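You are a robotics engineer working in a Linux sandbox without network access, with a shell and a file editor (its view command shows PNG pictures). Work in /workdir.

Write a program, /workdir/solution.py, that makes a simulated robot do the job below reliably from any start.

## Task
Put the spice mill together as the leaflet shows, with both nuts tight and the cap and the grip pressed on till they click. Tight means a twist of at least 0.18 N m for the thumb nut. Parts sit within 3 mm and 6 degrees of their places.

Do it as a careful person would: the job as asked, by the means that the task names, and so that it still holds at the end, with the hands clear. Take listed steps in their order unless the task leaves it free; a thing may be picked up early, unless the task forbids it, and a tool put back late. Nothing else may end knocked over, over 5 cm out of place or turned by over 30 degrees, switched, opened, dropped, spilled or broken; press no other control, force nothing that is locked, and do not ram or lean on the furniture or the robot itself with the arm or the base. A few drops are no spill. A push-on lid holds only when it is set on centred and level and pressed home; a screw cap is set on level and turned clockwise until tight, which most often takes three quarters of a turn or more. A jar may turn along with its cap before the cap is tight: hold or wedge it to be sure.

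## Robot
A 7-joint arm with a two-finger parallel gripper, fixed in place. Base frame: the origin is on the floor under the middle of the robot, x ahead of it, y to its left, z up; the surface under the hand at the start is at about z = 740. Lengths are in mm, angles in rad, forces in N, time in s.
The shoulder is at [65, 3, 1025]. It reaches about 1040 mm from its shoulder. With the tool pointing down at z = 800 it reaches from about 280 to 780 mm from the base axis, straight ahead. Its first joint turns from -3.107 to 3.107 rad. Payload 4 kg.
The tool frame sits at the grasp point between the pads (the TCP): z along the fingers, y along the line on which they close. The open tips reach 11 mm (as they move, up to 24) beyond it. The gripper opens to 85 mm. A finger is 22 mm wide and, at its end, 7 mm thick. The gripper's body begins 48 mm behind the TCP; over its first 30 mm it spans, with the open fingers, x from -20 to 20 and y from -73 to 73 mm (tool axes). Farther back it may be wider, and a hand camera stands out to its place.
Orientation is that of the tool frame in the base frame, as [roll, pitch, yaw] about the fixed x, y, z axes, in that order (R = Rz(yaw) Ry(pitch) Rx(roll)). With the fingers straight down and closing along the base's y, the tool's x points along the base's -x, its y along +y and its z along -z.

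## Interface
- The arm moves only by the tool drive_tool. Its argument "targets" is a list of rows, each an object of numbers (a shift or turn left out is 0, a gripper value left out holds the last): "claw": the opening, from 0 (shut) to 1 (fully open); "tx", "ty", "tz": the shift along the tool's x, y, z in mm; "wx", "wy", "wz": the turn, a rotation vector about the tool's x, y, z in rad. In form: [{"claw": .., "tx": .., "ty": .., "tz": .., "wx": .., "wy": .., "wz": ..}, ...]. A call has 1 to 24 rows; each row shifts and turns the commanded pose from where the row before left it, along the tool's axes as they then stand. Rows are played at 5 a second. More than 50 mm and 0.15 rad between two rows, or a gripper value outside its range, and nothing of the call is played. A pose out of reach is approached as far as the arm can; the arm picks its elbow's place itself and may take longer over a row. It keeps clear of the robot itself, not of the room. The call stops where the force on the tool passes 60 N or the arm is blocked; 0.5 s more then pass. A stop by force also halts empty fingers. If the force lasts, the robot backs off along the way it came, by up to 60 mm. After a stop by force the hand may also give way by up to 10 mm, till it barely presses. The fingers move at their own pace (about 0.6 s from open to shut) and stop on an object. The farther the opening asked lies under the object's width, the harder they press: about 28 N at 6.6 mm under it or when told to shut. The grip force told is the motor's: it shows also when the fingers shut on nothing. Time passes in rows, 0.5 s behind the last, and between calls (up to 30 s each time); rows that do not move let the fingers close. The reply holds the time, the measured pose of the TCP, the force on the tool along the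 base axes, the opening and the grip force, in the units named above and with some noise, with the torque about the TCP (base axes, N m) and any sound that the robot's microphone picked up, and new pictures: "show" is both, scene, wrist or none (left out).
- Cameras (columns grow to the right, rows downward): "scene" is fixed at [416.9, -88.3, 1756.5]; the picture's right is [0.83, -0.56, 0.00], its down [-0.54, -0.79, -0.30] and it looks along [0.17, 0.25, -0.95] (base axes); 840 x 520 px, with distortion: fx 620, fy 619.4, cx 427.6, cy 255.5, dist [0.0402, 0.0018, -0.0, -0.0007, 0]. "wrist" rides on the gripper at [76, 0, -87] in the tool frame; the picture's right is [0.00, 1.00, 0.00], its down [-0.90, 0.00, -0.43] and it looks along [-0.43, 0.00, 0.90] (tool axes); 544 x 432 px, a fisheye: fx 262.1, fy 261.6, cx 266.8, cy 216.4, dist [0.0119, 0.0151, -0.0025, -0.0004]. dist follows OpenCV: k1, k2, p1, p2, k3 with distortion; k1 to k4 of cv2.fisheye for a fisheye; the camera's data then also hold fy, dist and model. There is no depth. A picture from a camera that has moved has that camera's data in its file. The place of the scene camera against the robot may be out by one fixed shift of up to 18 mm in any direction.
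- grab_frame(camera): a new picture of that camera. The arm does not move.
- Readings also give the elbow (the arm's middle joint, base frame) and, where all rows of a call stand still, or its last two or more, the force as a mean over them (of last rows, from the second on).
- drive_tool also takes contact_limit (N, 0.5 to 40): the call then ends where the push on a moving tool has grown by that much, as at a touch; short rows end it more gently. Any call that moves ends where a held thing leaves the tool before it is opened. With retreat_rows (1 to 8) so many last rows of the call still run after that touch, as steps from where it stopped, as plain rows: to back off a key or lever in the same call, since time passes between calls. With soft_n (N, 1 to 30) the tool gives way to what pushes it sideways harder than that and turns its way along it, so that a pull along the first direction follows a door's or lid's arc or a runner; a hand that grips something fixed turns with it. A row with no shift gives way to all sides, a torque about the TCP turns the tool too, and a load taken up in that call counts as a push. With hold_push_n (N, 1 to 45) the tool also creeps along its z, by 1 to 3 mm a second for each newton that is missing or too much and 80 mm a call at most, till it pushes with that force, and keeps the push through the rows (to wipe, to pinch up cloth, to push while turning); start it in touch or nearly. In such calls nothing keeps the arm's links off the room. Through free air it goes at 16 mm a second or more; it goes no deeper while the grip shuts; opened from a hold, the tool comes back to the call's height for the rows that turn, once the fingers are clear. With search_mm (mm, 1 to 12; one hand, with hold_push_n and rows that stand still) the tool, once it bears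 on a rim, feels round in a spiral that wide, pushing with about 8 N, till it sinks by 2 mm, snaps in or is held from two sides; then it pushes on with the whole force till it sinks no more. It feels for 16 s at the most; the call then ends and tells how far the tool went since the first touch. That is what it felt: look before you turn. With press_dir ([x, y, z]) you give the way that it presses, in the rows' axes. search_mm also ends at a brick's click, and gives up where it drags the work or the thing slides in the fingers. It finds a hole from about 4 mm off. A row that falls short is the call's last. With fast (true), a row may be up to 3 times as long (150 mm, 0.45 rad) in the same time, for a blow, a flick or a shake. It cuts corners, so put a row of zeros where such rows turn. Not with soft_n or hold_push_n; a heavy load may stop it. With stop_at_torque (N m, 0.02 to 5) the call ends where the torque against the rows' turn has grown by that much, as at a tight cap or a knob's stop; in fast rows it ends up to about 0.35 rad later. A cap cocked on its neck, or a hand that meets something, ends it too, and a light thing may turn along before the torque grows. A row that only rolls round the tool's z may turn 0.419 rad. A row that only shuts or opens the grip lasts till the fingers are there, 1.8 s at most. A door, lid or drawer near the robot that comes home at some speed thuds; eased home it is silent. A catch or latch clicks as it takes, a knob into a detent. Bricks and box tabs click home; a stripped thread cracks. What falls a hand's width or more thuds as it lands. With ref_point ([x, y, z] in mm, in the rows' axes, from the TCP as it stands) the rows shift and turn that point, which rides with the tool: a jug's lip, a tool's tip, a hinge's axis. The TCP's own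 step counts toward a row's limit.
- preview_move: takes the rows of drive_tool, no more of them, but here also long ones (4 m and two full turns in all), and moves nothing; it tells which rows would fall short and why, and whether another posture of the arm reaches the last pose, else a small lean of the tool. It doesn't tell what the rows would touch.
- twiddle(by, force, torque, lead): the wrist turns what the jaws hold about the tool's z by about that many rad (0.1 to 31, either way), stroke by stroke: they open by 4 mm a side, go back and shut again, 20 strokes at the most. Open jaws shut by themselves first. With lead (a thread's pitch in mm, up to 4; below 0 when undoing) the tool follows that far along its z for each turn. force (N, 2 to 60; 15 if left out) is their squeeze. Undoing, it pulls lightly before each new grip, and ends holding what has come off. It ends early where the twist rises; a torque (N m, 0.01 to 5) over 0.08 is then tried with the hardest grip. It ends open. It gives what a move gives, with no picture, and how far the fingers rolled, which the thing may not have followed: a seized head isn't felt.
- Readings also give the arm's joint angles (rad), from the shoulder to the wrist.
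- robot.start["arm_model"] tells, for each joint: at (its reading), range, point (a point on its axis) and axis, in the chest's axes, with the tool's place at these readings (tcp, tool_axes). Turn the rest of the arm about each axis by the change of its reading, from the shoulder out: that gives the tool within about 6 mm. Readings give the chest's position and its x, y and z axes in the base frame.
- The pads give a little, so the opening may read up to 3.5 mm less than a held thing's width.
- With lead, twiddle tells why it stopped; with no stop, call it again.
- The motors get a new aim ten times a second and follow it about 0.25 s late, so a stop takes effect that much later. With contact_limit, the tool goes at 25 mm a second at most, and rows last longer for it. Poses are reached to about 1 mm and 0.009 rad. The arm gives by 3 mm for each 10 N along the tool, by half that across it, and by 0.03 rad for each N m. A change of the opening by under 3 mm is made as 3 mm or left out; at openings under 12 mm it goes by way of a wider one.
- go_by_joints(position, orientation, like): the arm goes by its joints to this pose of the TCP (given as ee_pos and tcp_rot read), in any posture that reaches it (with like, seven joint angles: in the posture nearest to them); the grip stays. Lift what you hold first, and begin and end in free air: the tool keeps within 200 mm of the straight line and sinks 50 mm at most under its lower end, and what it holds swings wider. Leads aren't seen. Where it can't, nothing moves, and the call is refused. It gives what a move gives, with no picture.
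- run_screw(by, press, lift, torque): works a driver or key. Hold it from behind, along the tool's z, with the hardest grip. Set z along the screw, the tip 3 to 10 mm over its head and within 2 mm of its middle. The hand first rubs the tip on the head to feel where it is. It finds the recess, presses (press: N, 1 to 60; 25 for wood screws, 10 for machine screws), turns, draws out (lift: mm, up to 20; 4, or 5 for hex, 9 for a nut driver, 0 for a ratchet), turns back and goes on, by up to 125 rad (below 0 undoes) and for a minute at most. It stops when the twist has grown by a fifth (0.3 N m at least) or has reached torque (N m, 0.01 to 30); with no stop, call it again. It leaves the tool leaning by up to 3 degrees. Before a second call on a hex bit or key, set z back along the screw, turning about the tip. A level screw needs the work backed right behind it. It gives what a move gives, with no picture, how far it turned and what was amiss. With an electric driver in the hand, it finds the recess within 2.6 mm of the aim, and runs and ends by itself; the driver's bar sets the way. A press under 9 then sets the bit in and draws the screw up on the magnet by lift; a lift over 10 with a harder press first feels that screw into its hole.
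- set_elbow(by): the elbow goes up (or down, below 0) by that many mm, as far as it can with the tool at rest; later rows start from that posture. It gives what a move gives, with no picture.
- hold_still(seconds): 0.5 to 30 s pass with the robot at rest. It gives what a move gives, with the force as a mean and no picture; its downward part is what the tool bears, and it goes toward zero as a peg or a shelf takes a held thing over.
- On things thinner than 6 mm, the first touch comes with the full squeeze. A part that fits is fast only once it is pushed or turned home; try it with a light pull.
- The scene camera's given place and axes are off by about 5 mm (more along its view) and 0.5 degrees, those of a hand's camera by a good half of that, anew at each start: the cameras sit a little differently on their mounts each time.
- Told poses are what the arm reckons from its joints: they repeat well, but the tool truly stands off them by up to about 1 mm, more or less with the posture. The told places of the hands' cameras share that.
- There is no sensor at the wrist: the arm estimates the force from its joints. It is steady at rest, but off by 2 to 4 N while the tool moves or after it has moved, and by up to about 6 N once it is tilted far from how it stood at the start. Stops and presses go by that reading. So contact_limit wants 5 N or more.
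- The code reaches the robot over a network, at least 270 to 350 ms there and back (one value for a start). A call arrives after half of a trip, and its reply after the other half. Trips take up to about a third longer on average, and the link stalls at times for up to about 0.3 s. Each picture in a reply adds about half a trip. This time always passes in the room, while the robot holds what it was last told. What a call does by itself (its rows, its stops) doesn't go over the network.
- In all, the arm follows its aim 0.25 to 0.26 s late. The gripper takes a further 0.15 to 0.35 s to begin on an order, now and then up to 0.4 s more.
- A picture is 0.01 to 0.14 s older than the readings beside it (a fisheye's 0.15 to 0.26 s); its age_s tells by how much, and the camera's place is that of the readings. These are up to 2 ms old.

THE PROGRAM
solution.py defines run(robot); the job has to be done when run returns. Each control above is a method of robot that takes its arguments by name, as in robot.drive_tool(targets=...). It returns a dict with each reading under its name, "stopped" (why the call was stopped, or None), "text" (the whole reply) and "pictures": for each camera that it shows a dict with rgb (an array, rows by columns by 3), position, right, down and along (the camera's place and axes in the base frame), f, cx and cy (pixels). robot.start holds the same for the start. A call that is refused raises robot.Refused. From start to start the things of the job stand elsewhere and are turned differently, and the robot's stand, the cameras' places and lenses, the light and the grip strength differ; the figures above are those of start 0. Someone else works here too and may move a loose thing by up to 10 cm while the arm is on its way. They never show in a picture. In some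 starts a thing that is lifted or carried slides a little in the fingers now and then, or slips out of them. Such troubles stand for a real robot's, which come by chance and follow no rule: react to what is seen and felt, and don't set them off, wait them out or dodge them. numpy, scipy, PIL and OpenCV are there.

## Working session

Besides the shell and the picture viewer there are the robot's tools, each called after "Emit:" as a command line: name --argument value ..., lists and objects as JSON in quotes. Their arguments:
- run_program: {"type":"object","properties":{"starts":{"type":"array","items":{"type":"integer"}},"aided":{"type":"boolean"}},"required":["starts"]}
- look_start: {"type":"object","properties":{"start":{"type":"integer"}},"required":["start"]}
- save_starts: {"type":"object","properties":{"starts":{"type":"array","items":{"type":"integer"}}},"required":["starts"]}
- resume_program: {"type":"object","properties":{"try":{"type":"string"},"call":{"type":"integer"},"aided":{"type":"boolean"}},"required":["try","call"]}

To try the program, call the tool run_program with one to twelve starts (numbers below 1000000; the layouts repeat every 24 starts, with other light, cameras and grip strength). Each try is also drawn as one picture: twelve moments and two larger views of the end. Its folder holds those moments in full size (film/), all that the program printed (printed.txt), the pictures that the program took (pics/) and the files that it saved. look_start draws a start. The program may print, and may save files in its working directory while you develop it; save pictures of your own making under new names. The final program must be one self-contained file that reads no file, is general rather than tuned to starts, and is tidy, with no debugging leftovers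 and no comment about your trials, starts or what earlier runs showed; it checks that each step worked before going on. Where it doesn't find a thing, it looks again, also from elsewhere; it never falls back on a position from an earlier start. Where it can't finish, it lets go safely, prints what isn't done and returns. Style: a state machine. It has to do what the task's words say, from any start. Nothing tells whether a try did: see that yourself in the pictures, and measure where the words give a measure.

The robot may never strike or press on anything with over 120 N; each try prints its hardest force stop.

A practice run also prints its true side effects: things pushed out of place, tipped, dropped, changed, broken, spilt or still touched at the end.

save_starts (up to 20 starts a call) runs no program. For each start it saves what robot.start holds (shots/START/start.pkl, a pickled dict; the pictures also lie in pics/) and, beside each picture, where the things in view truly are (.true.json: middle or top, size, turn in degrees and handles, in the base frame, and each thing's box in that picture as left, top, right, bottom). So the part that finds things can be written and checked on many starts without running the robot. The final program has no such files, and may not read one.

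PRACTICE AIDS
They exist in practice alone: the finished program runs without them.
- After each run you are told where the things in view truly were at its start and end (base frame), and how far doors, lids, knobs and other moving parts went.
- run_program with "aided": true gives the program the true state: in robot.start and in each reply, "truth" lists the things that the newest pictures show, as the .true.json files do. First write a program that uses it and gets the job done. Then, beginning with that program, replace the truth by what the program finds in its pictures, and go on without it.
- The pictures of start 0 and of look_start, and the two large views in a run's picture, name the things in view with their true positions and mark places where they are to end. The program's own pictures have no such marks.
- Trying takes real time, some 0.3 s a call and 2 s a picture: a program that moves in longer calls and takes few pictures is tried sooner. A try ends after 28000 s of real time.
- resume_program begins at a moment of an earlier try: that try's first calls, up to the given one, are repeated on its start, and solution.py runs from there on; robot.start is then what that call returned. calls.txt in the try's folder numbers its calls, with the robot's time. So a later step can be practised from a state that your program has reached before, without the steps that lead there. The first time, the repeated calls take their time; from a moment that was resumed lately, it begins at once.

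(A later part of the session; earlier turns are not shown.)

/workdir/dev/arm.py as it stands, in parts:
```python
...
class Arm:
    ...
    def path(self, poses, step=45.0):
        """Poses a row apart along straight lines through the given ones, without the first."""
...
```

```bash
cd /workdir; md5sum solution.py keep/solution_047.py; wc -l solution.py; ls runs | tail -12
```

```text
62afc27a6c8c78e28840d9e2b9a15829  solution.py
62afc27a6c8c78e28840d9e2b9a15829  keep/solution_047.py
2342 solution.py
046_start302
046_start303
046_start313
046_start325
047_start330
047_start331
047_start332
047_start333
047_start334
047_start335
047_start336
047_start337
```

Emit:
run_program --starts '[338,339,340,341,342,343,344,345]'

```text
start 338: the program ran to its end; ended at 1273 s after 296 calls; force stops 0; side effects: none; picture: runs/048_start338/film.png
truly, at the start (base frame, mm): spice mill body middle [663.0, 36.0, 792.0], turned -91.0 degrees; spice catcher middle [655.0, 320.0, 762.0], turned -93.0 degrees; mill deck middle [750.0, 275.0, 756.0], turned -93.0 degrees; grinding ring middle [565.0, 223.0, 755.0], turned -93.0 degrees; grinding spindle middle [650.0, 210.0, 805.0], turned -93.0 degrees; brass hopper middle [744.0, -220.0, 767.0], turned -90.0 degrees; hopper cover middle [654.0, -160.0, 750.0], turned -90.0 degrees; red collar middle [654.0, -240.0, 750.0], turned -90.0 degrees; crank arm middle [493.0, -295.0, 751.0], turned -96.0 degrees; thumb nut middle [571.0, 363.0, 752.0], turned -93.0 degrees; thumb nut middle [569.0, 301.0, 752.0], turned -93.0 degrees; spindle cap middle [654.0, -300.0, 753.0], turned -90.0 degrees; crank grip middle [575.0, -192.0, 759.0], turned 73.0 degrees; teal mill tray middle [658.0, 279.0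, 749.0], turned -93.0 degrees
truly, at the end (base frame, mm): spice mill body middle [555.0, 32.0, 792.0], turned -86.0 degrees; spice catcher middle [543.0, 31.0, 771.0], turned -86.0 degrees; mill deck middle [555.0, 32.0, 821.0], turned -86.0 degrees; grinding ring middle [556.0, 32.0, 822.0], turned -107.0 degrees; brass hopper middle [555.0, 32.0, 854.0], turned -86.0 degrees; hopper cover middle [555.0, 32.0, 881.0], turned -51.0 degrees; red collar middle [556.0, 32.0, 891.0], turned -62.0 degrees; crank arm middle [559.0, -5.0, 906.0], turned -85.0 degrees; thumb nut middle [550.0, 100.0, 843.0], turned -174.0 degrees; thumb nut middle [559.0, -36.0, 843.0], turned -164.0 degrees; spindle cap middle [556.0, 32.0, 915.0], turned -21.0 degrees; crank grip middle [562.0, -44.0, 920.0], turned -129.0 degrees; blue mill tray middle [652.0, -220.0, 746.0], turned -90.0 degrees; teal mill tray middle [658.0, 279.0, 749.0], turned -93.0 degrees
body: stopped in row 2: the held thing left the tool; the commanded pose is now the measured one
deck: stopped in row 8: the held thing left the tool; the commanded pose is now the measured one
The mill is put together.

start 339: the program ran to its end; ended at 1273 s after 280 calls; force stops 0; side effects: none; picture: runs/048_start339/film.png
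truly, at the start (base frame, mm): spice mill body middle [594.0, 14.0, 792.0], turned -13.0 degrees; spice catcher middle [660.0, 342.0, 762.0], turned -88.0 degrees; mill deck middle [758.0, 305.0, 756.0], turned -88.0 degrees; grinding ring middle [578.0, 240.0, 755.0], turned -88.0 degrees; brass hopper middle [748.0, -216.0, 767.0], turned -90.0 degrees; hopper cover middle [659.0, -156.0, 750.0], turned -90.0 degrees; red collar middle [658.0, -236.0, 750.0], turned -90.0 degrees; crank arm middle [567.0, -174.0, 756.0], turned -90.0 degrees; thumb nut middle [573.0, 380.0, 752.0], turned -88.0 degrees; thumb nut middle [575.0, 318.0, 752.0], turned -88.0 degrees; spindle cap middle [658.0, -296.0, 753.0], turned -90.0 degrees; crank grip middle [493.0, -216.0, 753.0], turned 60.0 degrees; teal mill tray middle [666.0, 303.0, 749.0], turned -88.0 degrees
truly, at the end (base frame, mm): spice mill body middle [556.0, 52.0, 792.0], turned -84.0 degrees; spice catcher middle [545.0, 50.0, 771.0], turned -84.0 degrees; mill deck middle [556.0, 51.0, 821.0], turned -84.0 degrees; grinding ring middle [557.0, 51.0, 822.0], turned -130.0 degrees; brass hopper middle [556.0, 52.0, 854.0], turned -84.0 degrees; hopper cover middle [556.0, 52.0, 881.0], turned -45.0 degrees; red collar middle [556.0, 52.0, 891.0], turned -57.0 degrees; crank arm middle [560.0, 15.0, 906.0], turned -84.0 degrees; thumb nut middle [563.0, -16.0, 843.0], turned 173.0 degrees; thumb nut middle [549.0, 119.0, 843.0], turned -120.0 degrees; spindle cap middle [556.0, 52.0, 915.0], turned -21.0 degrees; crank grip middle [564.0, -24.0, 920.0], turned 23.0 degrees; blue mill tray middle [656.0, -216.0, 746.0], turned -90.0 degrees; teal mill tray middle [666.0, 302.0, 749.0], turned -88.0 degrees
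hopper: it is not clearly where it was
hopper cover: it is not clearly where it was
red collar: it is not clearly where it was
crank arm: it is not clearly where it was
spindle cap: it is not clearly where it was
The mill is put together.

start 340: the program ran to its end; ended at 1130 s after 252 calls; force stops 0; side effects: none; picture: runs/048_start340/film.png
truly, at the start (base frame, mm): spice mill body middle [602.0, -21.0, 792.0], turned -74.0 degrees; spice catcher middle [664.0, 297.0, 762.0], turned -96.0 degrees; mill deck middle [756.0, 248.0, 756.0], turned -96.0 degrees; grinding ring middle [569.0, 206.0, 755.0], turned -96.0 degrees; grinding spindle middle [653.0, 188.0, 805.0], turned -96.0 degrees; brass hopper middle [760.0, -278.0, 767.0], turned -86.0 degrees; hopper cover middle [666.0, -225.0, 750.0], turned -86.0 degrees; red collar middle [672.0, -305.0, 750.0], turned -86.0 degrees; crank arm middle [495.0, -368.0, 751.0], turned 91.0 degrees; thumb nut middle [583.0, 346.0, 752.0], turned -96.0 degrees; thumb nut middle [577.0, 284.0, 752.0], turned -96.0 degrees; spindle cap middle [676.0, -364.0, 753.0], turned -86.0 degrees; crank grip middle [591.0, -375.0, 758.0], turned 101.0 degrees; teal mill tray middle [665.0, 257.0, 749.0], turned -96.0 degrees
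truly, at the end (base frame, mm): spice mill body middle [567.0, -15.0, 792.0], turned -91.0 degrees; spice catcher middle [555.0, -15.0, 771.0], turned -91.0 degrees; mill deck middle [567.0, -15.0, 821.0], turned -91.0 degrees; grinding ring middle [567.0, -15.0, 822.0], turned -119.0 degrees; brass hopper middle [566.0, -16.0, 854.0], turned -91.0 degrees; hopper cover middle [567.0, -16.0, 881.0], turned -47.0 degrees; red collar middle [567.0, -16.0, 891.0], turned -70.0 degrees; crank arm middle [566.0, -54.0, 905.0], turned -91.0 degrees; thumb nut middle [565.0, -83.0, 843.0], turned 150.0 degrees; thumb nut middle [568.0, 53.0, 843.0], turned -149.0 degrees; spindle cap middle [567.0, -17.0, 915.0], turned -44.0 degrees; crank grip middle [565.0, -93.0, 919.0], turned -143.0 degrees; teal mill tray middle [665.0, 257.0, 749.0], turned -96.0 degrees; blue mill tray middle [668.0, -285.0, 746.0], turned -86.0 degrees
The mill is put together.

start 341: the program ran to its end; ended at 1106 s after 252 calls; force stops 0; side effects: none; picture: runs/048_start341/film.png
truly, at the start (base frame, mm): spice mill body middle [612.0, -139.0, 792.0], turned -153.0 degrees; spice catcher middle [661.0, 185.0, 762.0], turned -95.0 degrees; mill deck middle [753.0, 138.0, 756.0], turned -95.0 degrees; grinding ring middle [567.0, 93.0, 755.0], turned -95.0 degrees; grinding spindle middle [651.0, 76.0, 805.0], turned -95.0 degrees; brass hopper middle [744.0, -370.0, 767.0], turned -90.0 degrees; hopper cover middle [654.0, -310.0, 750.0], turned -90.0 degrees; red collar middle [654.0, -390.0, 750.0], turned -90.0 degrees; crank arm middle [562.0, -329.0, 756.0], turned -90.0 degrees; thumb nut middle [579.0, 232.0, 752.0], turned -95.0 degrees; thumb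 nut middle [574.0, 170.0, 752.0], turned -95.0 degrees; spindle cap middle [654.0, -450.0, 753.0], turned -90.0 degrees; crank grip middle [623.0, -456.0, 758.0], turned 54.0 degrees
truly, at the end (base frame, mm): spice mill body middle [544.0, -110.0, 792.0], turned -103.0 degrees; spice catcher middle [533.0, -107.0, 771.0], turned -103.0 degrees; mill deck middle [545.0, -110.0, 821.0], turned -103.0 degrees; grinding ring middle [545.0, -109.0, 822.0], turned -152.0 degrees; brass hopper middle [544.0, -109.0, 854.0], turned -103.0 degrees; hopper cover middle [545.0, -109.0, 881.0], turned -72.0 degrees; red collar middle [544.0, -110.0, 891.0], turned -78.0 degrees; crank arm middle [537.0, -146.0, 906.0], turned -103.0 degrees; thumb nut middle [528.0, -176.0, 843.0], turned 157.0 degrees; thumb nut middle [559.0, -44.0, 843.0], turned -162.0 degrees; spindle cap middle [545.0, -110.0, 915.0], turned -119.0 degrees; crank grip middle [528.0, -184.0, 920.0], turned 88.0 degrees; teal mill tray middle [662.0, 145.0, 749.0], turned -95.0 degrees; blue mill tray middle [652.0, -370.0, 746.0], turned -90.0 degrees
grinding ring: something is in the way of the fingers
The mill is put together.

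start 342: the program ran to its end; ended at 1158 s after 261 calls; force stops 0; side effects: none; picture: runs/048_start342/film.png
truly, at the start (base frame, mm): spice mill body middle [644.0, -65.0, 792.0], turned 2.0 degrees; spice catcher middle [659.0, 296.0, 762.0], turned -95.0 degrees; mill deck middle [752.0, 248.0, 756.0], turned -95.0 degrees; grinding ring middle [565.0, 204.0, 755.0], turned -95.0 degrees; grinding spindle middle [649.0, 187.0, 805.0], turned -95.0 degrees; brass hopper middle [744.0, -270.0, 767.0], turned -90.0 degrees; hopper cover middle [654.0, -210.0, 750.0], turned -90.0 degrees; red collar middle [654.0, -290.0, 750.0], turned -90.0 degrees; crank arm middle [524.0, -431.0, 751.0], turned -139.0 degrees; thumb nut middle [577.0, 343.0, 752.0], turned -95.0 degrees; thumb nut middle [572.0, 281.0, 752.0], turned -95.0 degrees; spindle cap middle [654.0, -350.0, 753.0], turned -90.0 degrees; crank grip middle [614.0, -419.0, 753.0], turned -65.0 degrees; teal mill tray middle [660.0, 256.0, 749.0], turned -95.0 degrees
truly, at the end (base frame, mm): spice mill body middle [558.0, -3.0, 792.0], turned -91.0 degrees; spice catcher middle [546.0, -3.0, 771.0], turned -91.0 degrees; mill deck middle [559.0, -2.0, 821.0], turned -91.0 degrees; grinding ring middle [559.0, -2.0, 822.0], turned 162.0 degrees; brass hopper middle [559.0, -2.0, 854.0], turned -91.0 degrees; hopper cover middle [559.0, -1.0, 881.0], turned -56.0 degrees; red collar middle [559.0, -1.0, 891.0], turned -67.0 degrees; crank arm middle [559.0, -39.0, 906.0], turned -90.0 degrees; thumb nut middle [557.0, -71.0, 843.0], turned 160.0 degrees; thumb nut middle [559.0, 65.0, 843.0], turned -172.0 degrees; spindle cap middle [559.0, -2.0, 915.0], turned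 -40.0 degrees; crank grip middle [559.0, -78.0, 920.0], turned -118.0 degrees; teal mill tray middle [660.0, 256.0, 749.0], turned -95.0 degrees; blue mill tray middle [652.0, -270.0, 746.0], turned -90.0 degrees
grinding ring: the fingers did not close on it
The mill is put together.

start 343: the program ran to its end; ended at 1151 s after 256 calls; force stops 0; side effects: none; picture: runs/048_start343/film.png
truly, at the start (base frame, mm): spice mill body middle [684.0, -18.0, 792.0], turned 164.0 degrees; spice catcher middle [668.0, 259.0, 762.0], turned -92.0 degrees; mill deck middle [762.0, 215.0, 756.0], turned -92.0 degrees; grinding ring middle [578.0, 162.0, 755.0], turned -92.0 degrees; grinding spindle middle [662.0, 149.0, 805.0], turned -92.0 degrees; brass hopper middle [744.0, -270.0, 767.0], turned -90.0 degrees; hopper cover middle [654.0, -210.0, 750.0], turned -90.0 degrees; red collar middle [654.0, -290.0, 750.0], turned -90.0 degrees; crank arm middle [572.0, -277.0, 756.0], turned -73.0 degrees; thumb nut middle [584.0, 302.0, 752.0], turned -92.0 degrees; thumb nut middle [581.0, 240.0, 752.0], turned -92.0 degrees; spindle cap middle [654.0, -350.0, 753.0], turned -90.0 degrees; crank grip middle [483.0, -322.0, 753.0], turned 141.0 degrees; blue mill tray middle [652.0, -270.0, 746.0], turned -90.0 degrees
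truly, at the end (base frame, mm): spice mill body middle [561.0, -22.0, 792.0], turned -92.0 degrees; spice catcher middle [550.0, -21.0, 771.0], turned -92.0 degrees; mill deck middle [562.0, -22.0, 821.0], turned -92.0 degrees; brass hopper middle [560.0, -23.0, 854.0], turned -91.0 degrees; hopper cover middle [560.0, -23.0, 881.0], turned -52.0 degrees; red collar middle [561.0, -24.0, 891.0], turned -63.0 degrees; crank arm middle [560.0, -61.0, 905.0], turned -90.0 degrees; thumb nut middle [563.0, 46.0, 843.0], turned 169.0 degrees; thumb nut middle [559.0, -90.0, 843.0], turned -162.0 degrees; spindle cap middle [560.0, -24.0, 915.0], turned -34.0 degrees; crank grip middle [560.0, -100.0, 920.0], turned 38.0 degrees; teal mill tray middle [670.0, 219.0, 749.0], turned -92.0 degrees; blue mill tray middle [652.0, -270.0, 746.0], turned -90.0 degrees
crank grip: the arm has come to a limit
The mill is put together.

start 344: the program ran to its end; ended at 1092 s after 247 calls; force stops 0; side effects: none; picture: runs/048_start344/film.png
truly, at the start (base frame, mm): spice mill body middle [607.0, 89.0, 792.0], turned 9.0 degrees; spice catcher middle [669.0, 387.0, 762.0], turned -94.0 degrees; mill deck middle [763.0, 341.0, 756.0], turned -94.0 degrees; grinding ring middle [577.0, 293.0, 755.0], turned -94.0 degrees; grinding spindle middle [661.0, 278.0, 805.0], turned -94.0 degrees; brass hopper middle [762.0, -166.0, 767.0], turned -86.0 degrees; hopper cover middle [668.0, -112.0, 750.0], turned -86.0 degrees; red collar middle [673.0, -192.0, 750.0], turned -86.0 degrees; crank arm middle [591.0, -157.0, 756.0], turned -56.0 degrees; thumb nut middle [587.0, 433.0, 752.0], turned -94.0 degrees; thumb nut middle [582.0, 371.0,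 752.0], turned -94.0 degrees; spindle cap middle [677.0, -252.0, 753.0], turned -86.0 degrees; crank grip middle [485.0, -98.0, 753.0], turned 114.0 degrees; blue mill tray middle [670.0, -172.0, 746.0], turned -86.0 degrees
truly, at the end (base frame, mm): spice mill body middle [555.0, 88.0, 792.0], turned -80.0 degrees; spice catcher middle [544.0, 86.0, 771.0], turned -80.0 degrees; mill deck middle [556.0, 88.0, 821.0], turned -80.0 degrees; grinding ring middle [557.0, 88.0, 822.0], turned -109.0 degrees; brass hopper middle [556.0, 88.0, 854.0], turned -80.0 degrees; hopper cover middle [556.0, 88.0, 881.0], turned -49.0 degrees; red collar middle [556.0, 88.0, 891.0], turned -48.0 degrees; crank arm middle [563.0, 51.0, 905.0], turned -80.0 degrees; thumb nut middle [567.0, 21.0, 843.0], turned 172.0 degrees; thumb nut middle [543.0, 155.0, 843.0], turned 176.0 degrees; spindle cap middle [556.0, 87.0, 915.0], turned -24.0 degrees; crank grip middle [570.0, 12.0, 920.0], turned -10.0 degrees; blue mill tray middle [670.0, -172.0, 746.0], turned -86.0 degrees; teal mill tray middle [671.0, 347.0, 749.0], turned -94.0 degrees
The mill is put together.

start 345: the program ran to its end; ended at 1129 s after 251 calls; force stops 0; side effects: none; picture: runs/048_start345/film.png
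truly, at the start (base frame, mm): spice mill body middle [574.0, -469.0, 792.0], turned -150.0 degrees; spice catcher middle [770.0, -245.0, 762.0], turned -135.0 degrees; mill deck middle [810.0, -341.0, 756.0], turned -135.0 degrees; grinding ring middle [639.0, -255.0, 755.0], turned -135.0 degrees; grinding spindle middle [692.0, -322.0, 805.0], turned -135.0 degrees; brass hopper middle [441.0, -682.0, 767.0], turned -135.0 degrees; hopper cover middle [420.0, -576.0, 750.0], turned -135.0 degrees; red collar middle [363.0, -632.0, 750.0], turned -135.0 degrees; crank arm middle [322.0, -560.0, 756.0], turned -146.0 degrees; thumb nut middle [737.0, -156.0, 752.0], turned -135.0 degrees; thumb nut middle [694.0, -200.0, 752.0], turned -135.0 degrees; spindle cap middle [321.0, -675.0, 753.0], turned -135.0 degrees; crank grip middle [255.0, -516.0, 753.0], turned -10.0 degrees
truly, at the end (base frame, mm): spice mill body middle [449.0, -319.0, 792.0], turned -128.0 degrees; spice catcher middle [439.0, -312.0, 771.0], turned -129.0 degrees; mill deck middle [449.0, -320.0, 821.0], turned -128.0 degrees; grinding ring middle [449.0, -320.0, 822.0], turned -155.0 degrees; brass hopper middle [449.0, -320.0, 854.0], turned -128.0 degrees; hopper cover middle [449.0, -321.0, 881.0], turned -85.0 degrees; red collar middle [449.0, -321.0, 892.0], turned -108.0 degrees; crank arm middle [425.0, -351.0, 905.0], turned -129.0 degrees; thumb nut middle [406.0, -372.0, 843.0], turned 135.0 degrees; thumb nut middle [491.0, -266.0, 843.0], turned 171.0 degrees; spindle cap middle [449.0, -322.0, 915.0], turned -77.0 degrees; crank grip middle [401.0, -381.0, 919.0], turned 118.0 degrees; blue mill tray middle [376.0, -617.0, 746.0], turned -135.0 degrees; teal mill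 tray middle [745.0, -276.0, 749.0], turned -135.0 degrees
The mill is put together.
```

View /workdir/runs/048_start338/film.png

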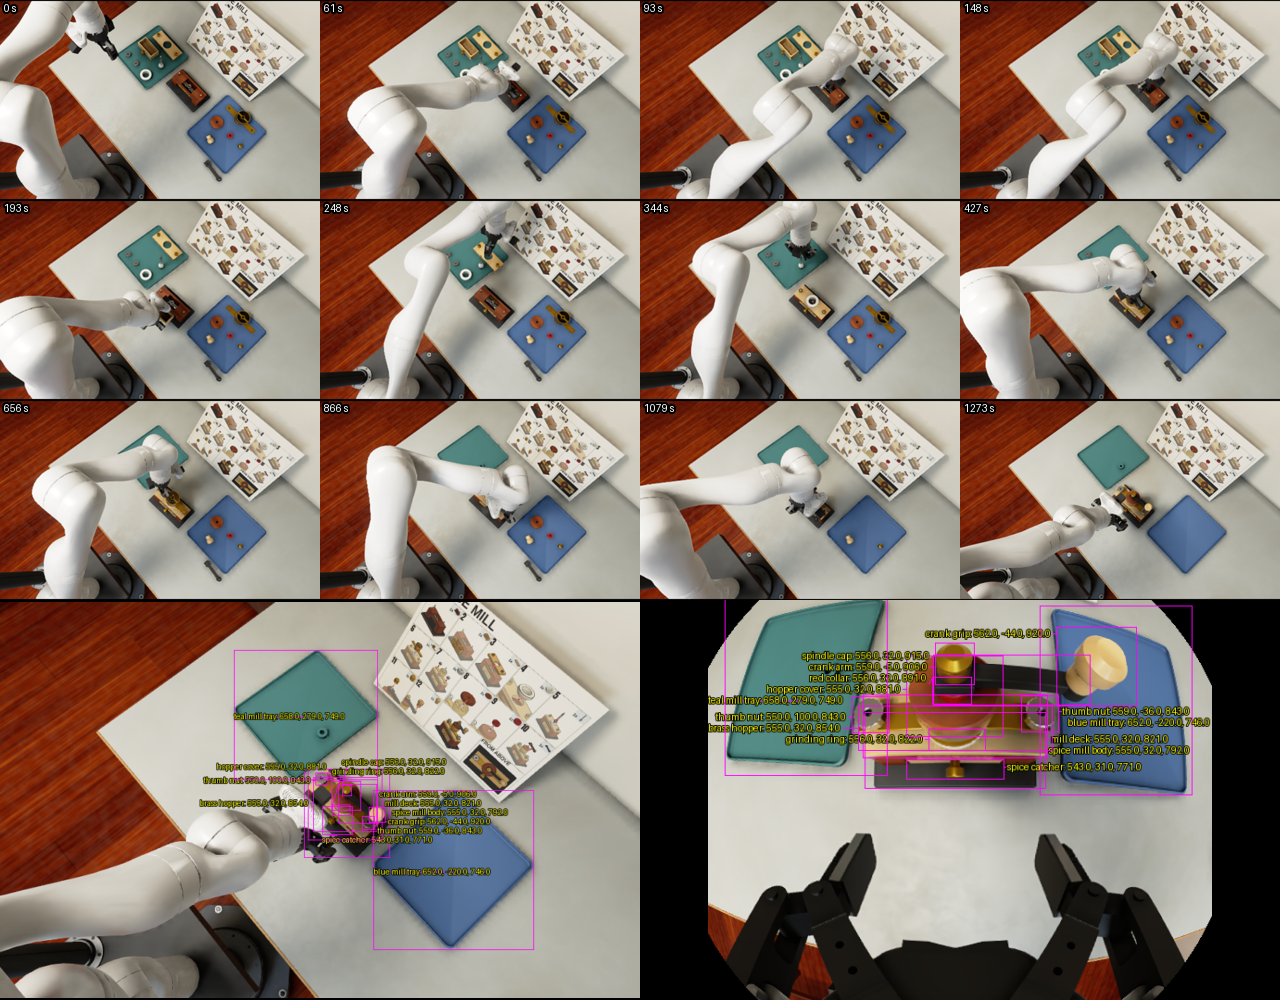

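View /workdir/runs/048_start343/film.png

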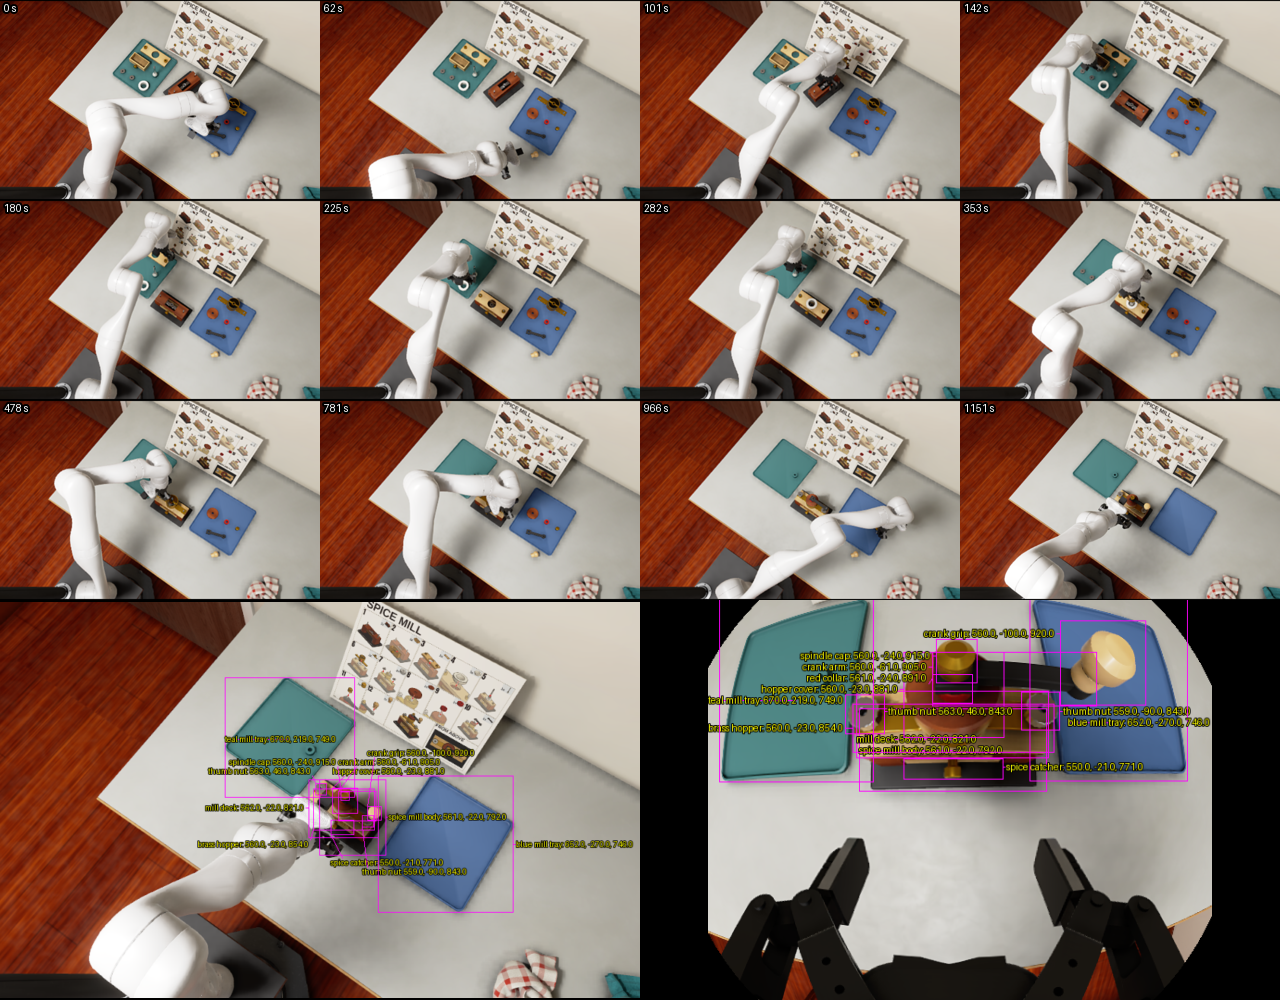

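```bash
cd /workdir; md5sum solution.py; ls runs/048_start343 runs/048_start343/pics | head -120; echo; cat runs/048_start343/printed.txt; echo; cat runs/048_start338/printed.txt
```

```text
62afc27a6c8c78e28840d9e2b9a15829  solution.py
runs/048_start343:
calls.txt
film
film.png
pics
printed.txt
solution.py

runs/048_start343/pics:
000_scene.json
000_scene.png
000_wrist.json
000_wrist.png
003_wrist.json
003_wrist.png
004_wrist.json
004_wrist.png
006_wrist.json
006_wrist.png
007_wrist.json
007_wrist.png
009_wrist.json
009_wrist.png
010_wrist.json
010_wrist.png
012_wrist.json
012_wrist.png
014_wrist.json
014_wrist.png
015_wrist.json
015_wrist.png
017_wrist.json
017_wrist.png
018_wrist.json
018_wrist.png
020_wrist.json
020_wrist.png
021_wrist.json
021_wrist.png
029_wrist.json
029_wrist.png
035_wrist.json
035_wrist.png
036_wrist.json
036_wrist.png
046_wrist.json
046_wrist.png
056_wrist.json
056_wrist.png
057_wrist.json
057_wrist.png
065_wrist.json
065_wrist.png
075_wrist.json
075_wrist.png
076_wrist.json
076_wrist.png
083_wrist.json
083_wrist.png
094_wrist.json
094_wrist.png
095_wrist.json
095_wrist.png
101_wrist.json
101_wrist.png
103_wrist.json
103_wrist.png
104_wrist.json
104_wrist.png
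115_wrist.json
115_wrist.png
116_wrist.json
116_wrist.png
124_wrist.json
124_wrist.png
132_wrist.json
132_wrist.png
133_wrist.json
133_wrist.png
143_wrist.json
143_wrist.png
164_wrist.json
164_wrist.png
165_wrist.json
165_wrist.png
171_wrist.json
171_wrist.png
189_wrist.json
189_wrist.png
190_wrist.json
190_wrist.png
196_wrist.json
196_wrist.png
203_wrist.json
203_wrist.png
205_wrist.json
205_wrist.png
211_wrist.json
211_wrist.png
217_wrist.json
217_wrist.png
218_wrist.json
218_wrist.png
220_wrist.json
220_wrist.png
226_wrist.json
226_wrist.png
232_wrist.json
232_wrist.png
233_wrist.json
233_wrist.png
241_wrist.json
241_wrist.png
249_wrist.json
249_wrist.png
256_wrist.json
256_wrist.png
257_wrist.json
257_wrist.png
261_wrist.json

crank grip: the arm has come to a limit
The mill is put together.

body: stopped in row 2: the held thing left the tool; the commanded pose is now the measured one
deck: stopped in row 8: the held thing left the tool; the commanded pose is now the measured one
The mill is put together.
```

```bash
cd /workdir; ls runs/047_start336/pics/*_wrist.png | xargs -n1 basename | tr '\n' ' '; echo
python - <<'E'
from PIL import Image, ImageDraw
import glob,os
for run,lo,hi in (('048_start343',80,120),('047_start336',95,160)):
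    fs=[f for f in sorted(glob.glob(f'runs/{run}/pics/*_wrist.png')) if lo<=int(os.path.basename(f)[:3])<=hi]
    fs=fs[:12]
    W,H=435,346
    im=Image.new('RGB',(W*4,H*((len(fs)+3)//4)))
    for i,f in enumerate(fs):
        t=Image.open(f).convert('RGB').resize((W,H))
        ImageDraw.Draw(t).text((4,4),run+' '+os.path.basename(f),fill=(255,255,0))
        im.paste(t,((i%4)*W,(i//4)*H))
    im.save(f'/tmp/ringcheck_{run}.png')
E
```

```text
000_wrist.png 003_wrist.png 004_wrist.png 006_wrist.png 007_wrist.png 009_wrist.png 010_wrist.png 012_wrist.png 013_wrist.png 015_wrist.png 018_wrist.png 026_wrist.png 032_wrist.png 033_wrist.png 043_wrist.png 052_wrist.png 061_wrist.png 067_wrist.png 069_wrist.png 070_wrist.png 071_wrist.png 079_wrist.png 089_wrist.png 090_wrist.png 098_wrist.png 106_wrist.png 107_wrist.png 114_wrist.png 121_wrist.png 122_wrist.png 128_wrist.png 130_wrist.png 131_wrist.png 142_wrist.png 143_wrist.png 151_wrist.png 160_wrist.png 161_wrist.png 171_wrist.png 188_wrist.png 189_wrist.png 200_wrist.png 216_wrist.png 217_wrist.png 223_wrist.png 230_wrist.png 231_wrist.png 238_wrist.png 244_wrist.png 245_wrist.png 246_wrist.png 253_wrist.png 261_wrist.png 262_wrist.png 270_wrist.png 277_wrist.png 284_wrist.png 285_wrist.png 291_wrist.png 296_wrist.png 297_wrist.png 298_wrist.png 299_wrist.png 305_wrist.png 311_wrist.png 322_wrist.png 323_wrist.png 
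```

View /tmp/ringcheck_048_start343.png

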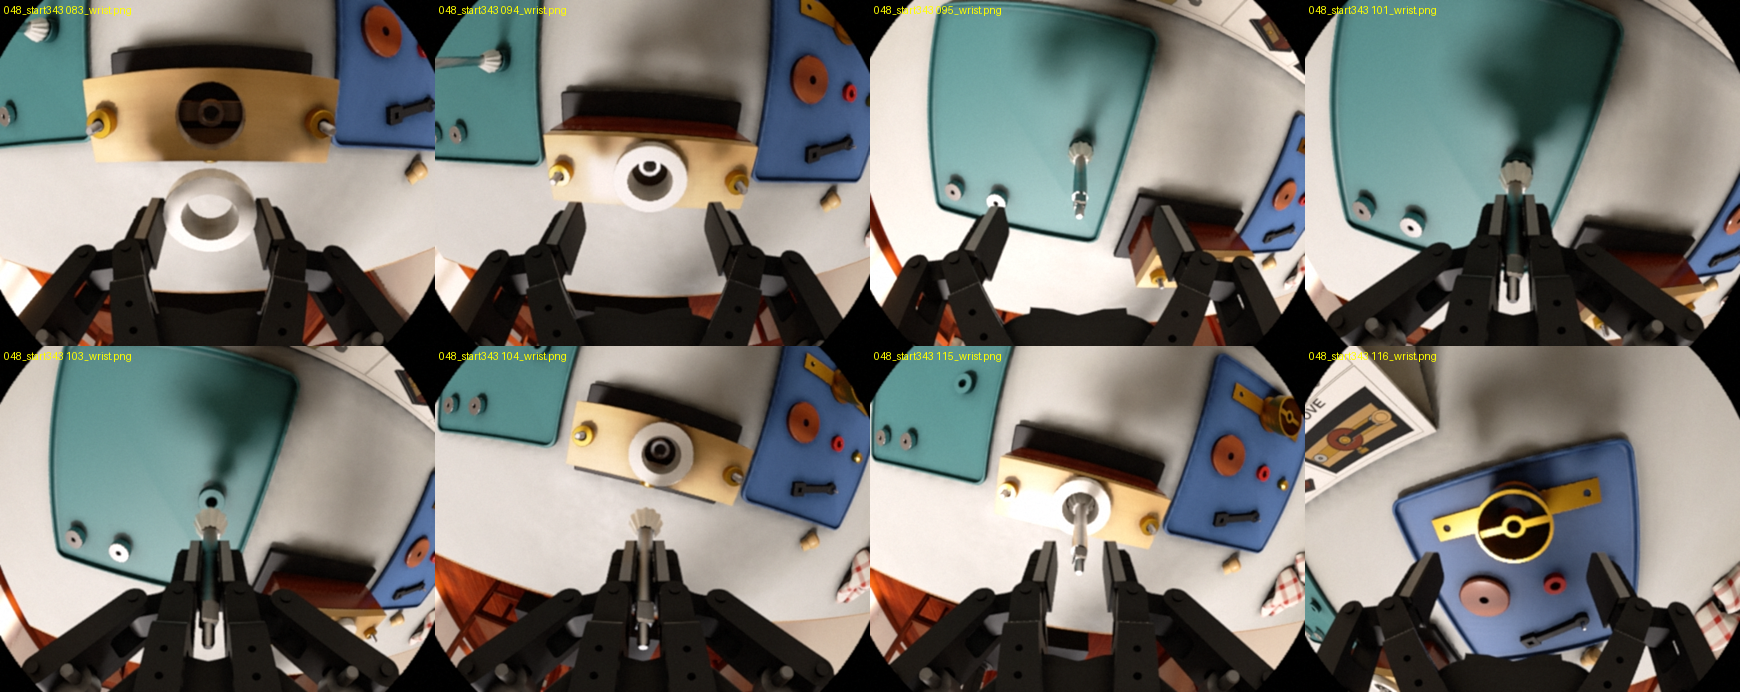

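View /tmp/ringcheck_047_start336.png

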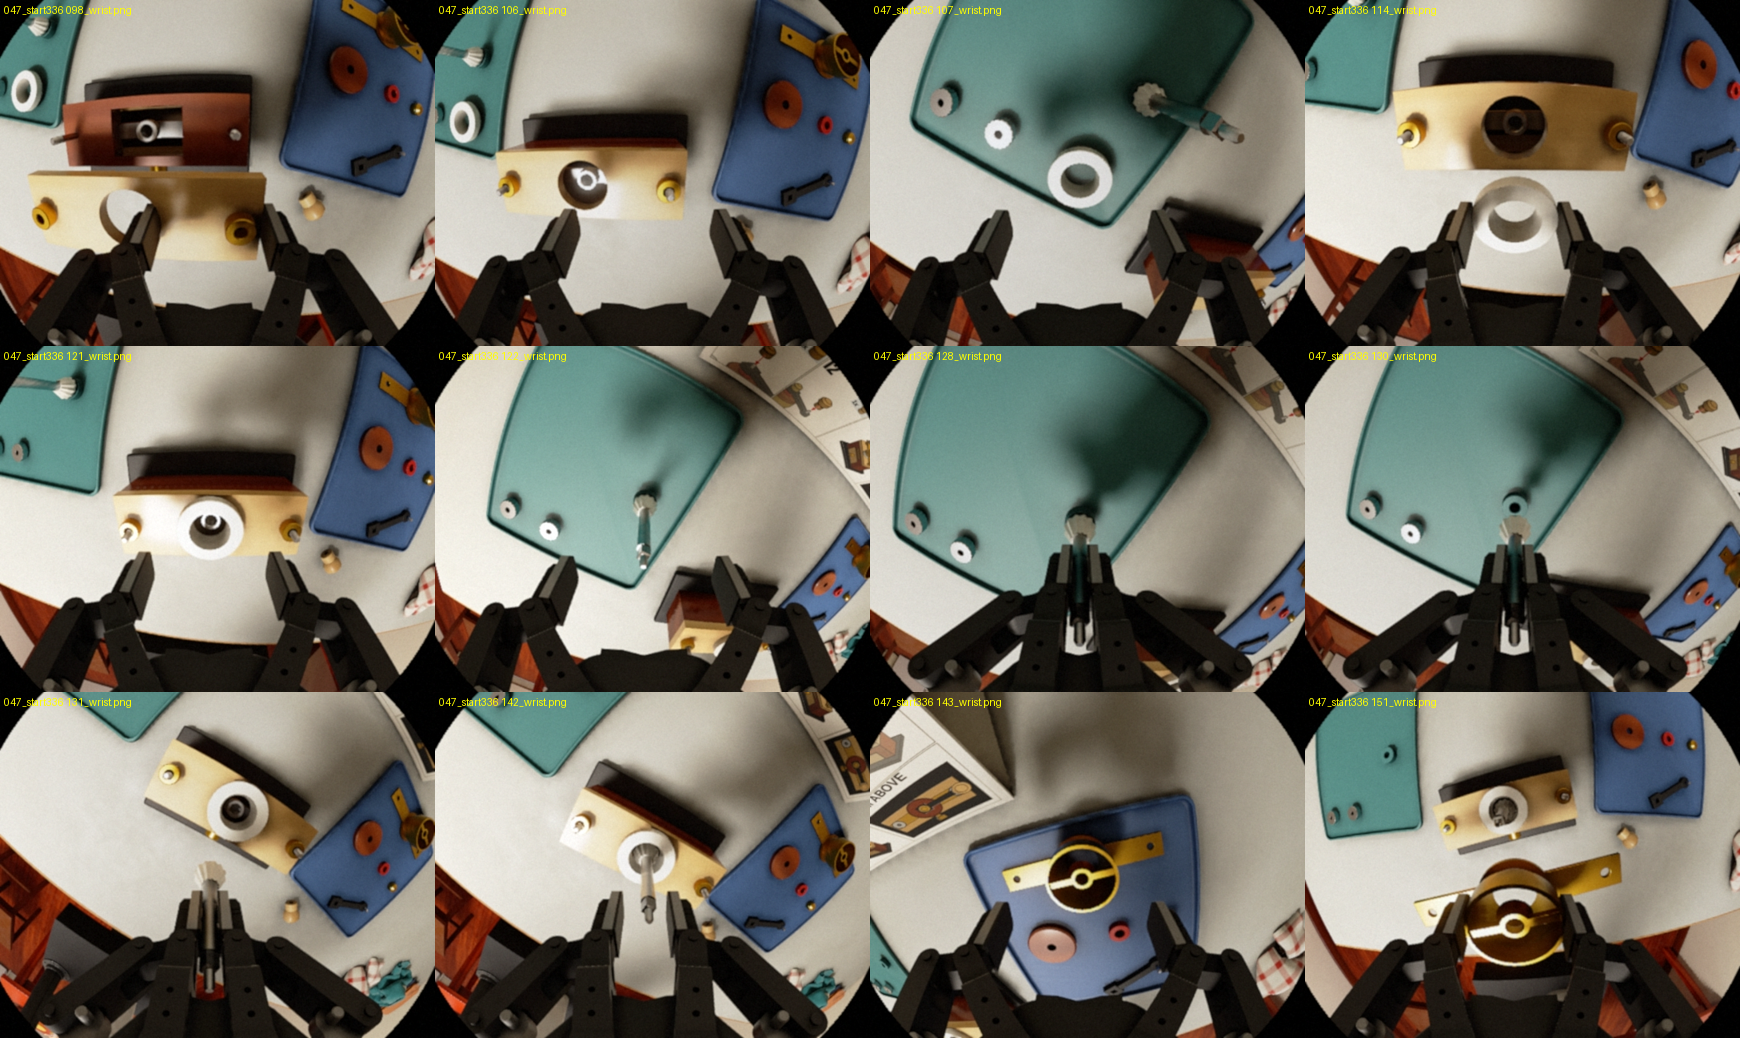

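```bash
cd /workdir; head -5 runs/048_start338/calls.txt | cut -c1-260; echo ...; grep -n -i -E "twiddle|click|snap|thud|crack" runs/048_start338/calls.txt | cut -c1-260 | tail -30
echo; for r in runs/047_start33* runs/048_start3*; do echo "$r: $(cmp -s $r/solution.py solution.py && echo same) thud=$(grep -c -i thud $r/calls.txt) crack=$(grep -c -i crack $r/calls.txt) | $(tr '\n' ';' < $r/printed.txt | cut -c1-260)"; done
echo; python -m py_compile solution.py && echo compiled; grep -n -i -E "open\(|pickle|truth|imwrite|\.save\(|trial|start [0-9]|earlier run|debug|TODO" solution.py; grep -n "^import\|^from" solution.py; sed -n 1,30p solution.py
```

```text
1 10.7 s go_by_joints
2 13.9 s drive_tool
3 16.7 s drive_tool
4 19.5 s drive_tool
5 54.1 s drive_tool
...
141:141 534.8 s twiddle
142:142 606.9 s twiddle
143:143 655.9 s twiddle
175:175 793.5 s twiddle
176:176 865.6 s twiddle
177:177 915.2 s twiddle

runs/047_start330: same thud=0 crack=0 | grinding ring: the fingers did not close on it;The mill is put together.;
runs/047_start331: same thud=0 crack=0 | crank arm: the fingers did not close on it;The mill is put together.;
runs/047_start332: same thud=0 crack=0 | crank grip: the arm has come to a limit;The mill is put together.;
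runs/047_start333: same thud=0 crack=0 | The mill is put together.;
runs/047_start334: same thud=0 crack=0 | spice catcher: it does not go in;The mill is put together.;
runs/047_start335: same thud=0 crack=0 | spice catcher: it does not go in;spice catcher: it does not go in;spice catcher: it does not go in;The mill is put together.;
runs/047_start336: same thud=0 crack=0 | spice catcher: it does not go in;spice catcher: it does not go in;The mill is put together.;
runs/047_start337: same thud=0 crack=0 | The mill is put together.;
runs/048_start338: same thud=0 crack=0 | body: stopped in row 2: the held thing left the tool; the commanded pose is now the measured one;deck: stopped in row 8: the held thing left the tool; the commanded pose is now the measured one;The mill is put together.;
runs/048_start339: same thud=0 crack=0 | hopper: it is not clearly where it was;hopper cover: it is not clearly where it was;red collar: it is not clearly where it was;crank arm: it is not clearly where it was;spindle cap: it is not clearly where it was;The mill is put together.;
runs/048_start340: same thud=0 crack=0 | The mill is put together.;
runs/048_start341: same thud=0 crack=0 | grinding ring: something is in the way of the fingers;The mill is put together.;
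runs/048_start342: same thud=0 crack=0 | grinding ring: the fingers did not close on it;The mill is put together.;
runs/048_start343: same thud=0 crack=0 | crank grip: the arm has come to a limit;The mill is put together.;
runs/048_start344: same thud=0 crack=0 | The mill is put together.;
runs/048_start345: same thud=0 crack=0 | The mill is put together.;

compiled
804:        trial = max(map(refit, beside(best)), key=merit)
805:        gain = merit(trial) - merit(best)
807:            best = trial
8:import collections
9:import contextlib
10:import enum
11:import functools
12:import heapq
13:import itertools
14:import math
15:import re
17:import cv2
18:import numpy as np
19:from scipy.optimize import minimize
20:from scipy.spatial import cKDTree
21:from scipy.spatial.transform import Rotation
"""Puts the spice mill together as its leaflet shows.

The parts are found by fitting their shapes to the cameras' pictures. The state machine in Job takes them, in the
leaflet's order, through LOCATE, PICK, LIFT, AIM, INSERT, a fastening state where they need one, and CHECK.
Any setback leads to RECOVER. Lengths are in mm, angles in rad, forces in N and twists in N m.
"""

import collections
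import contextlib
import enum
import functools
import heapq
import itertools
import math
import re

import cv2
import numpy as np
from scipy.optimize import minimize
from scipy.spatial import cKDTree
from scipy.spatial.transform import Rotation

X, Y, UP = np.eye(3)


# ---------------------------------------------------------------- geometry

def unit(v):
    v = np.asarray(v, float)
    return v / (np.linalg.norm(v, axis=-1, keepdims=True) + 1e-12)
```

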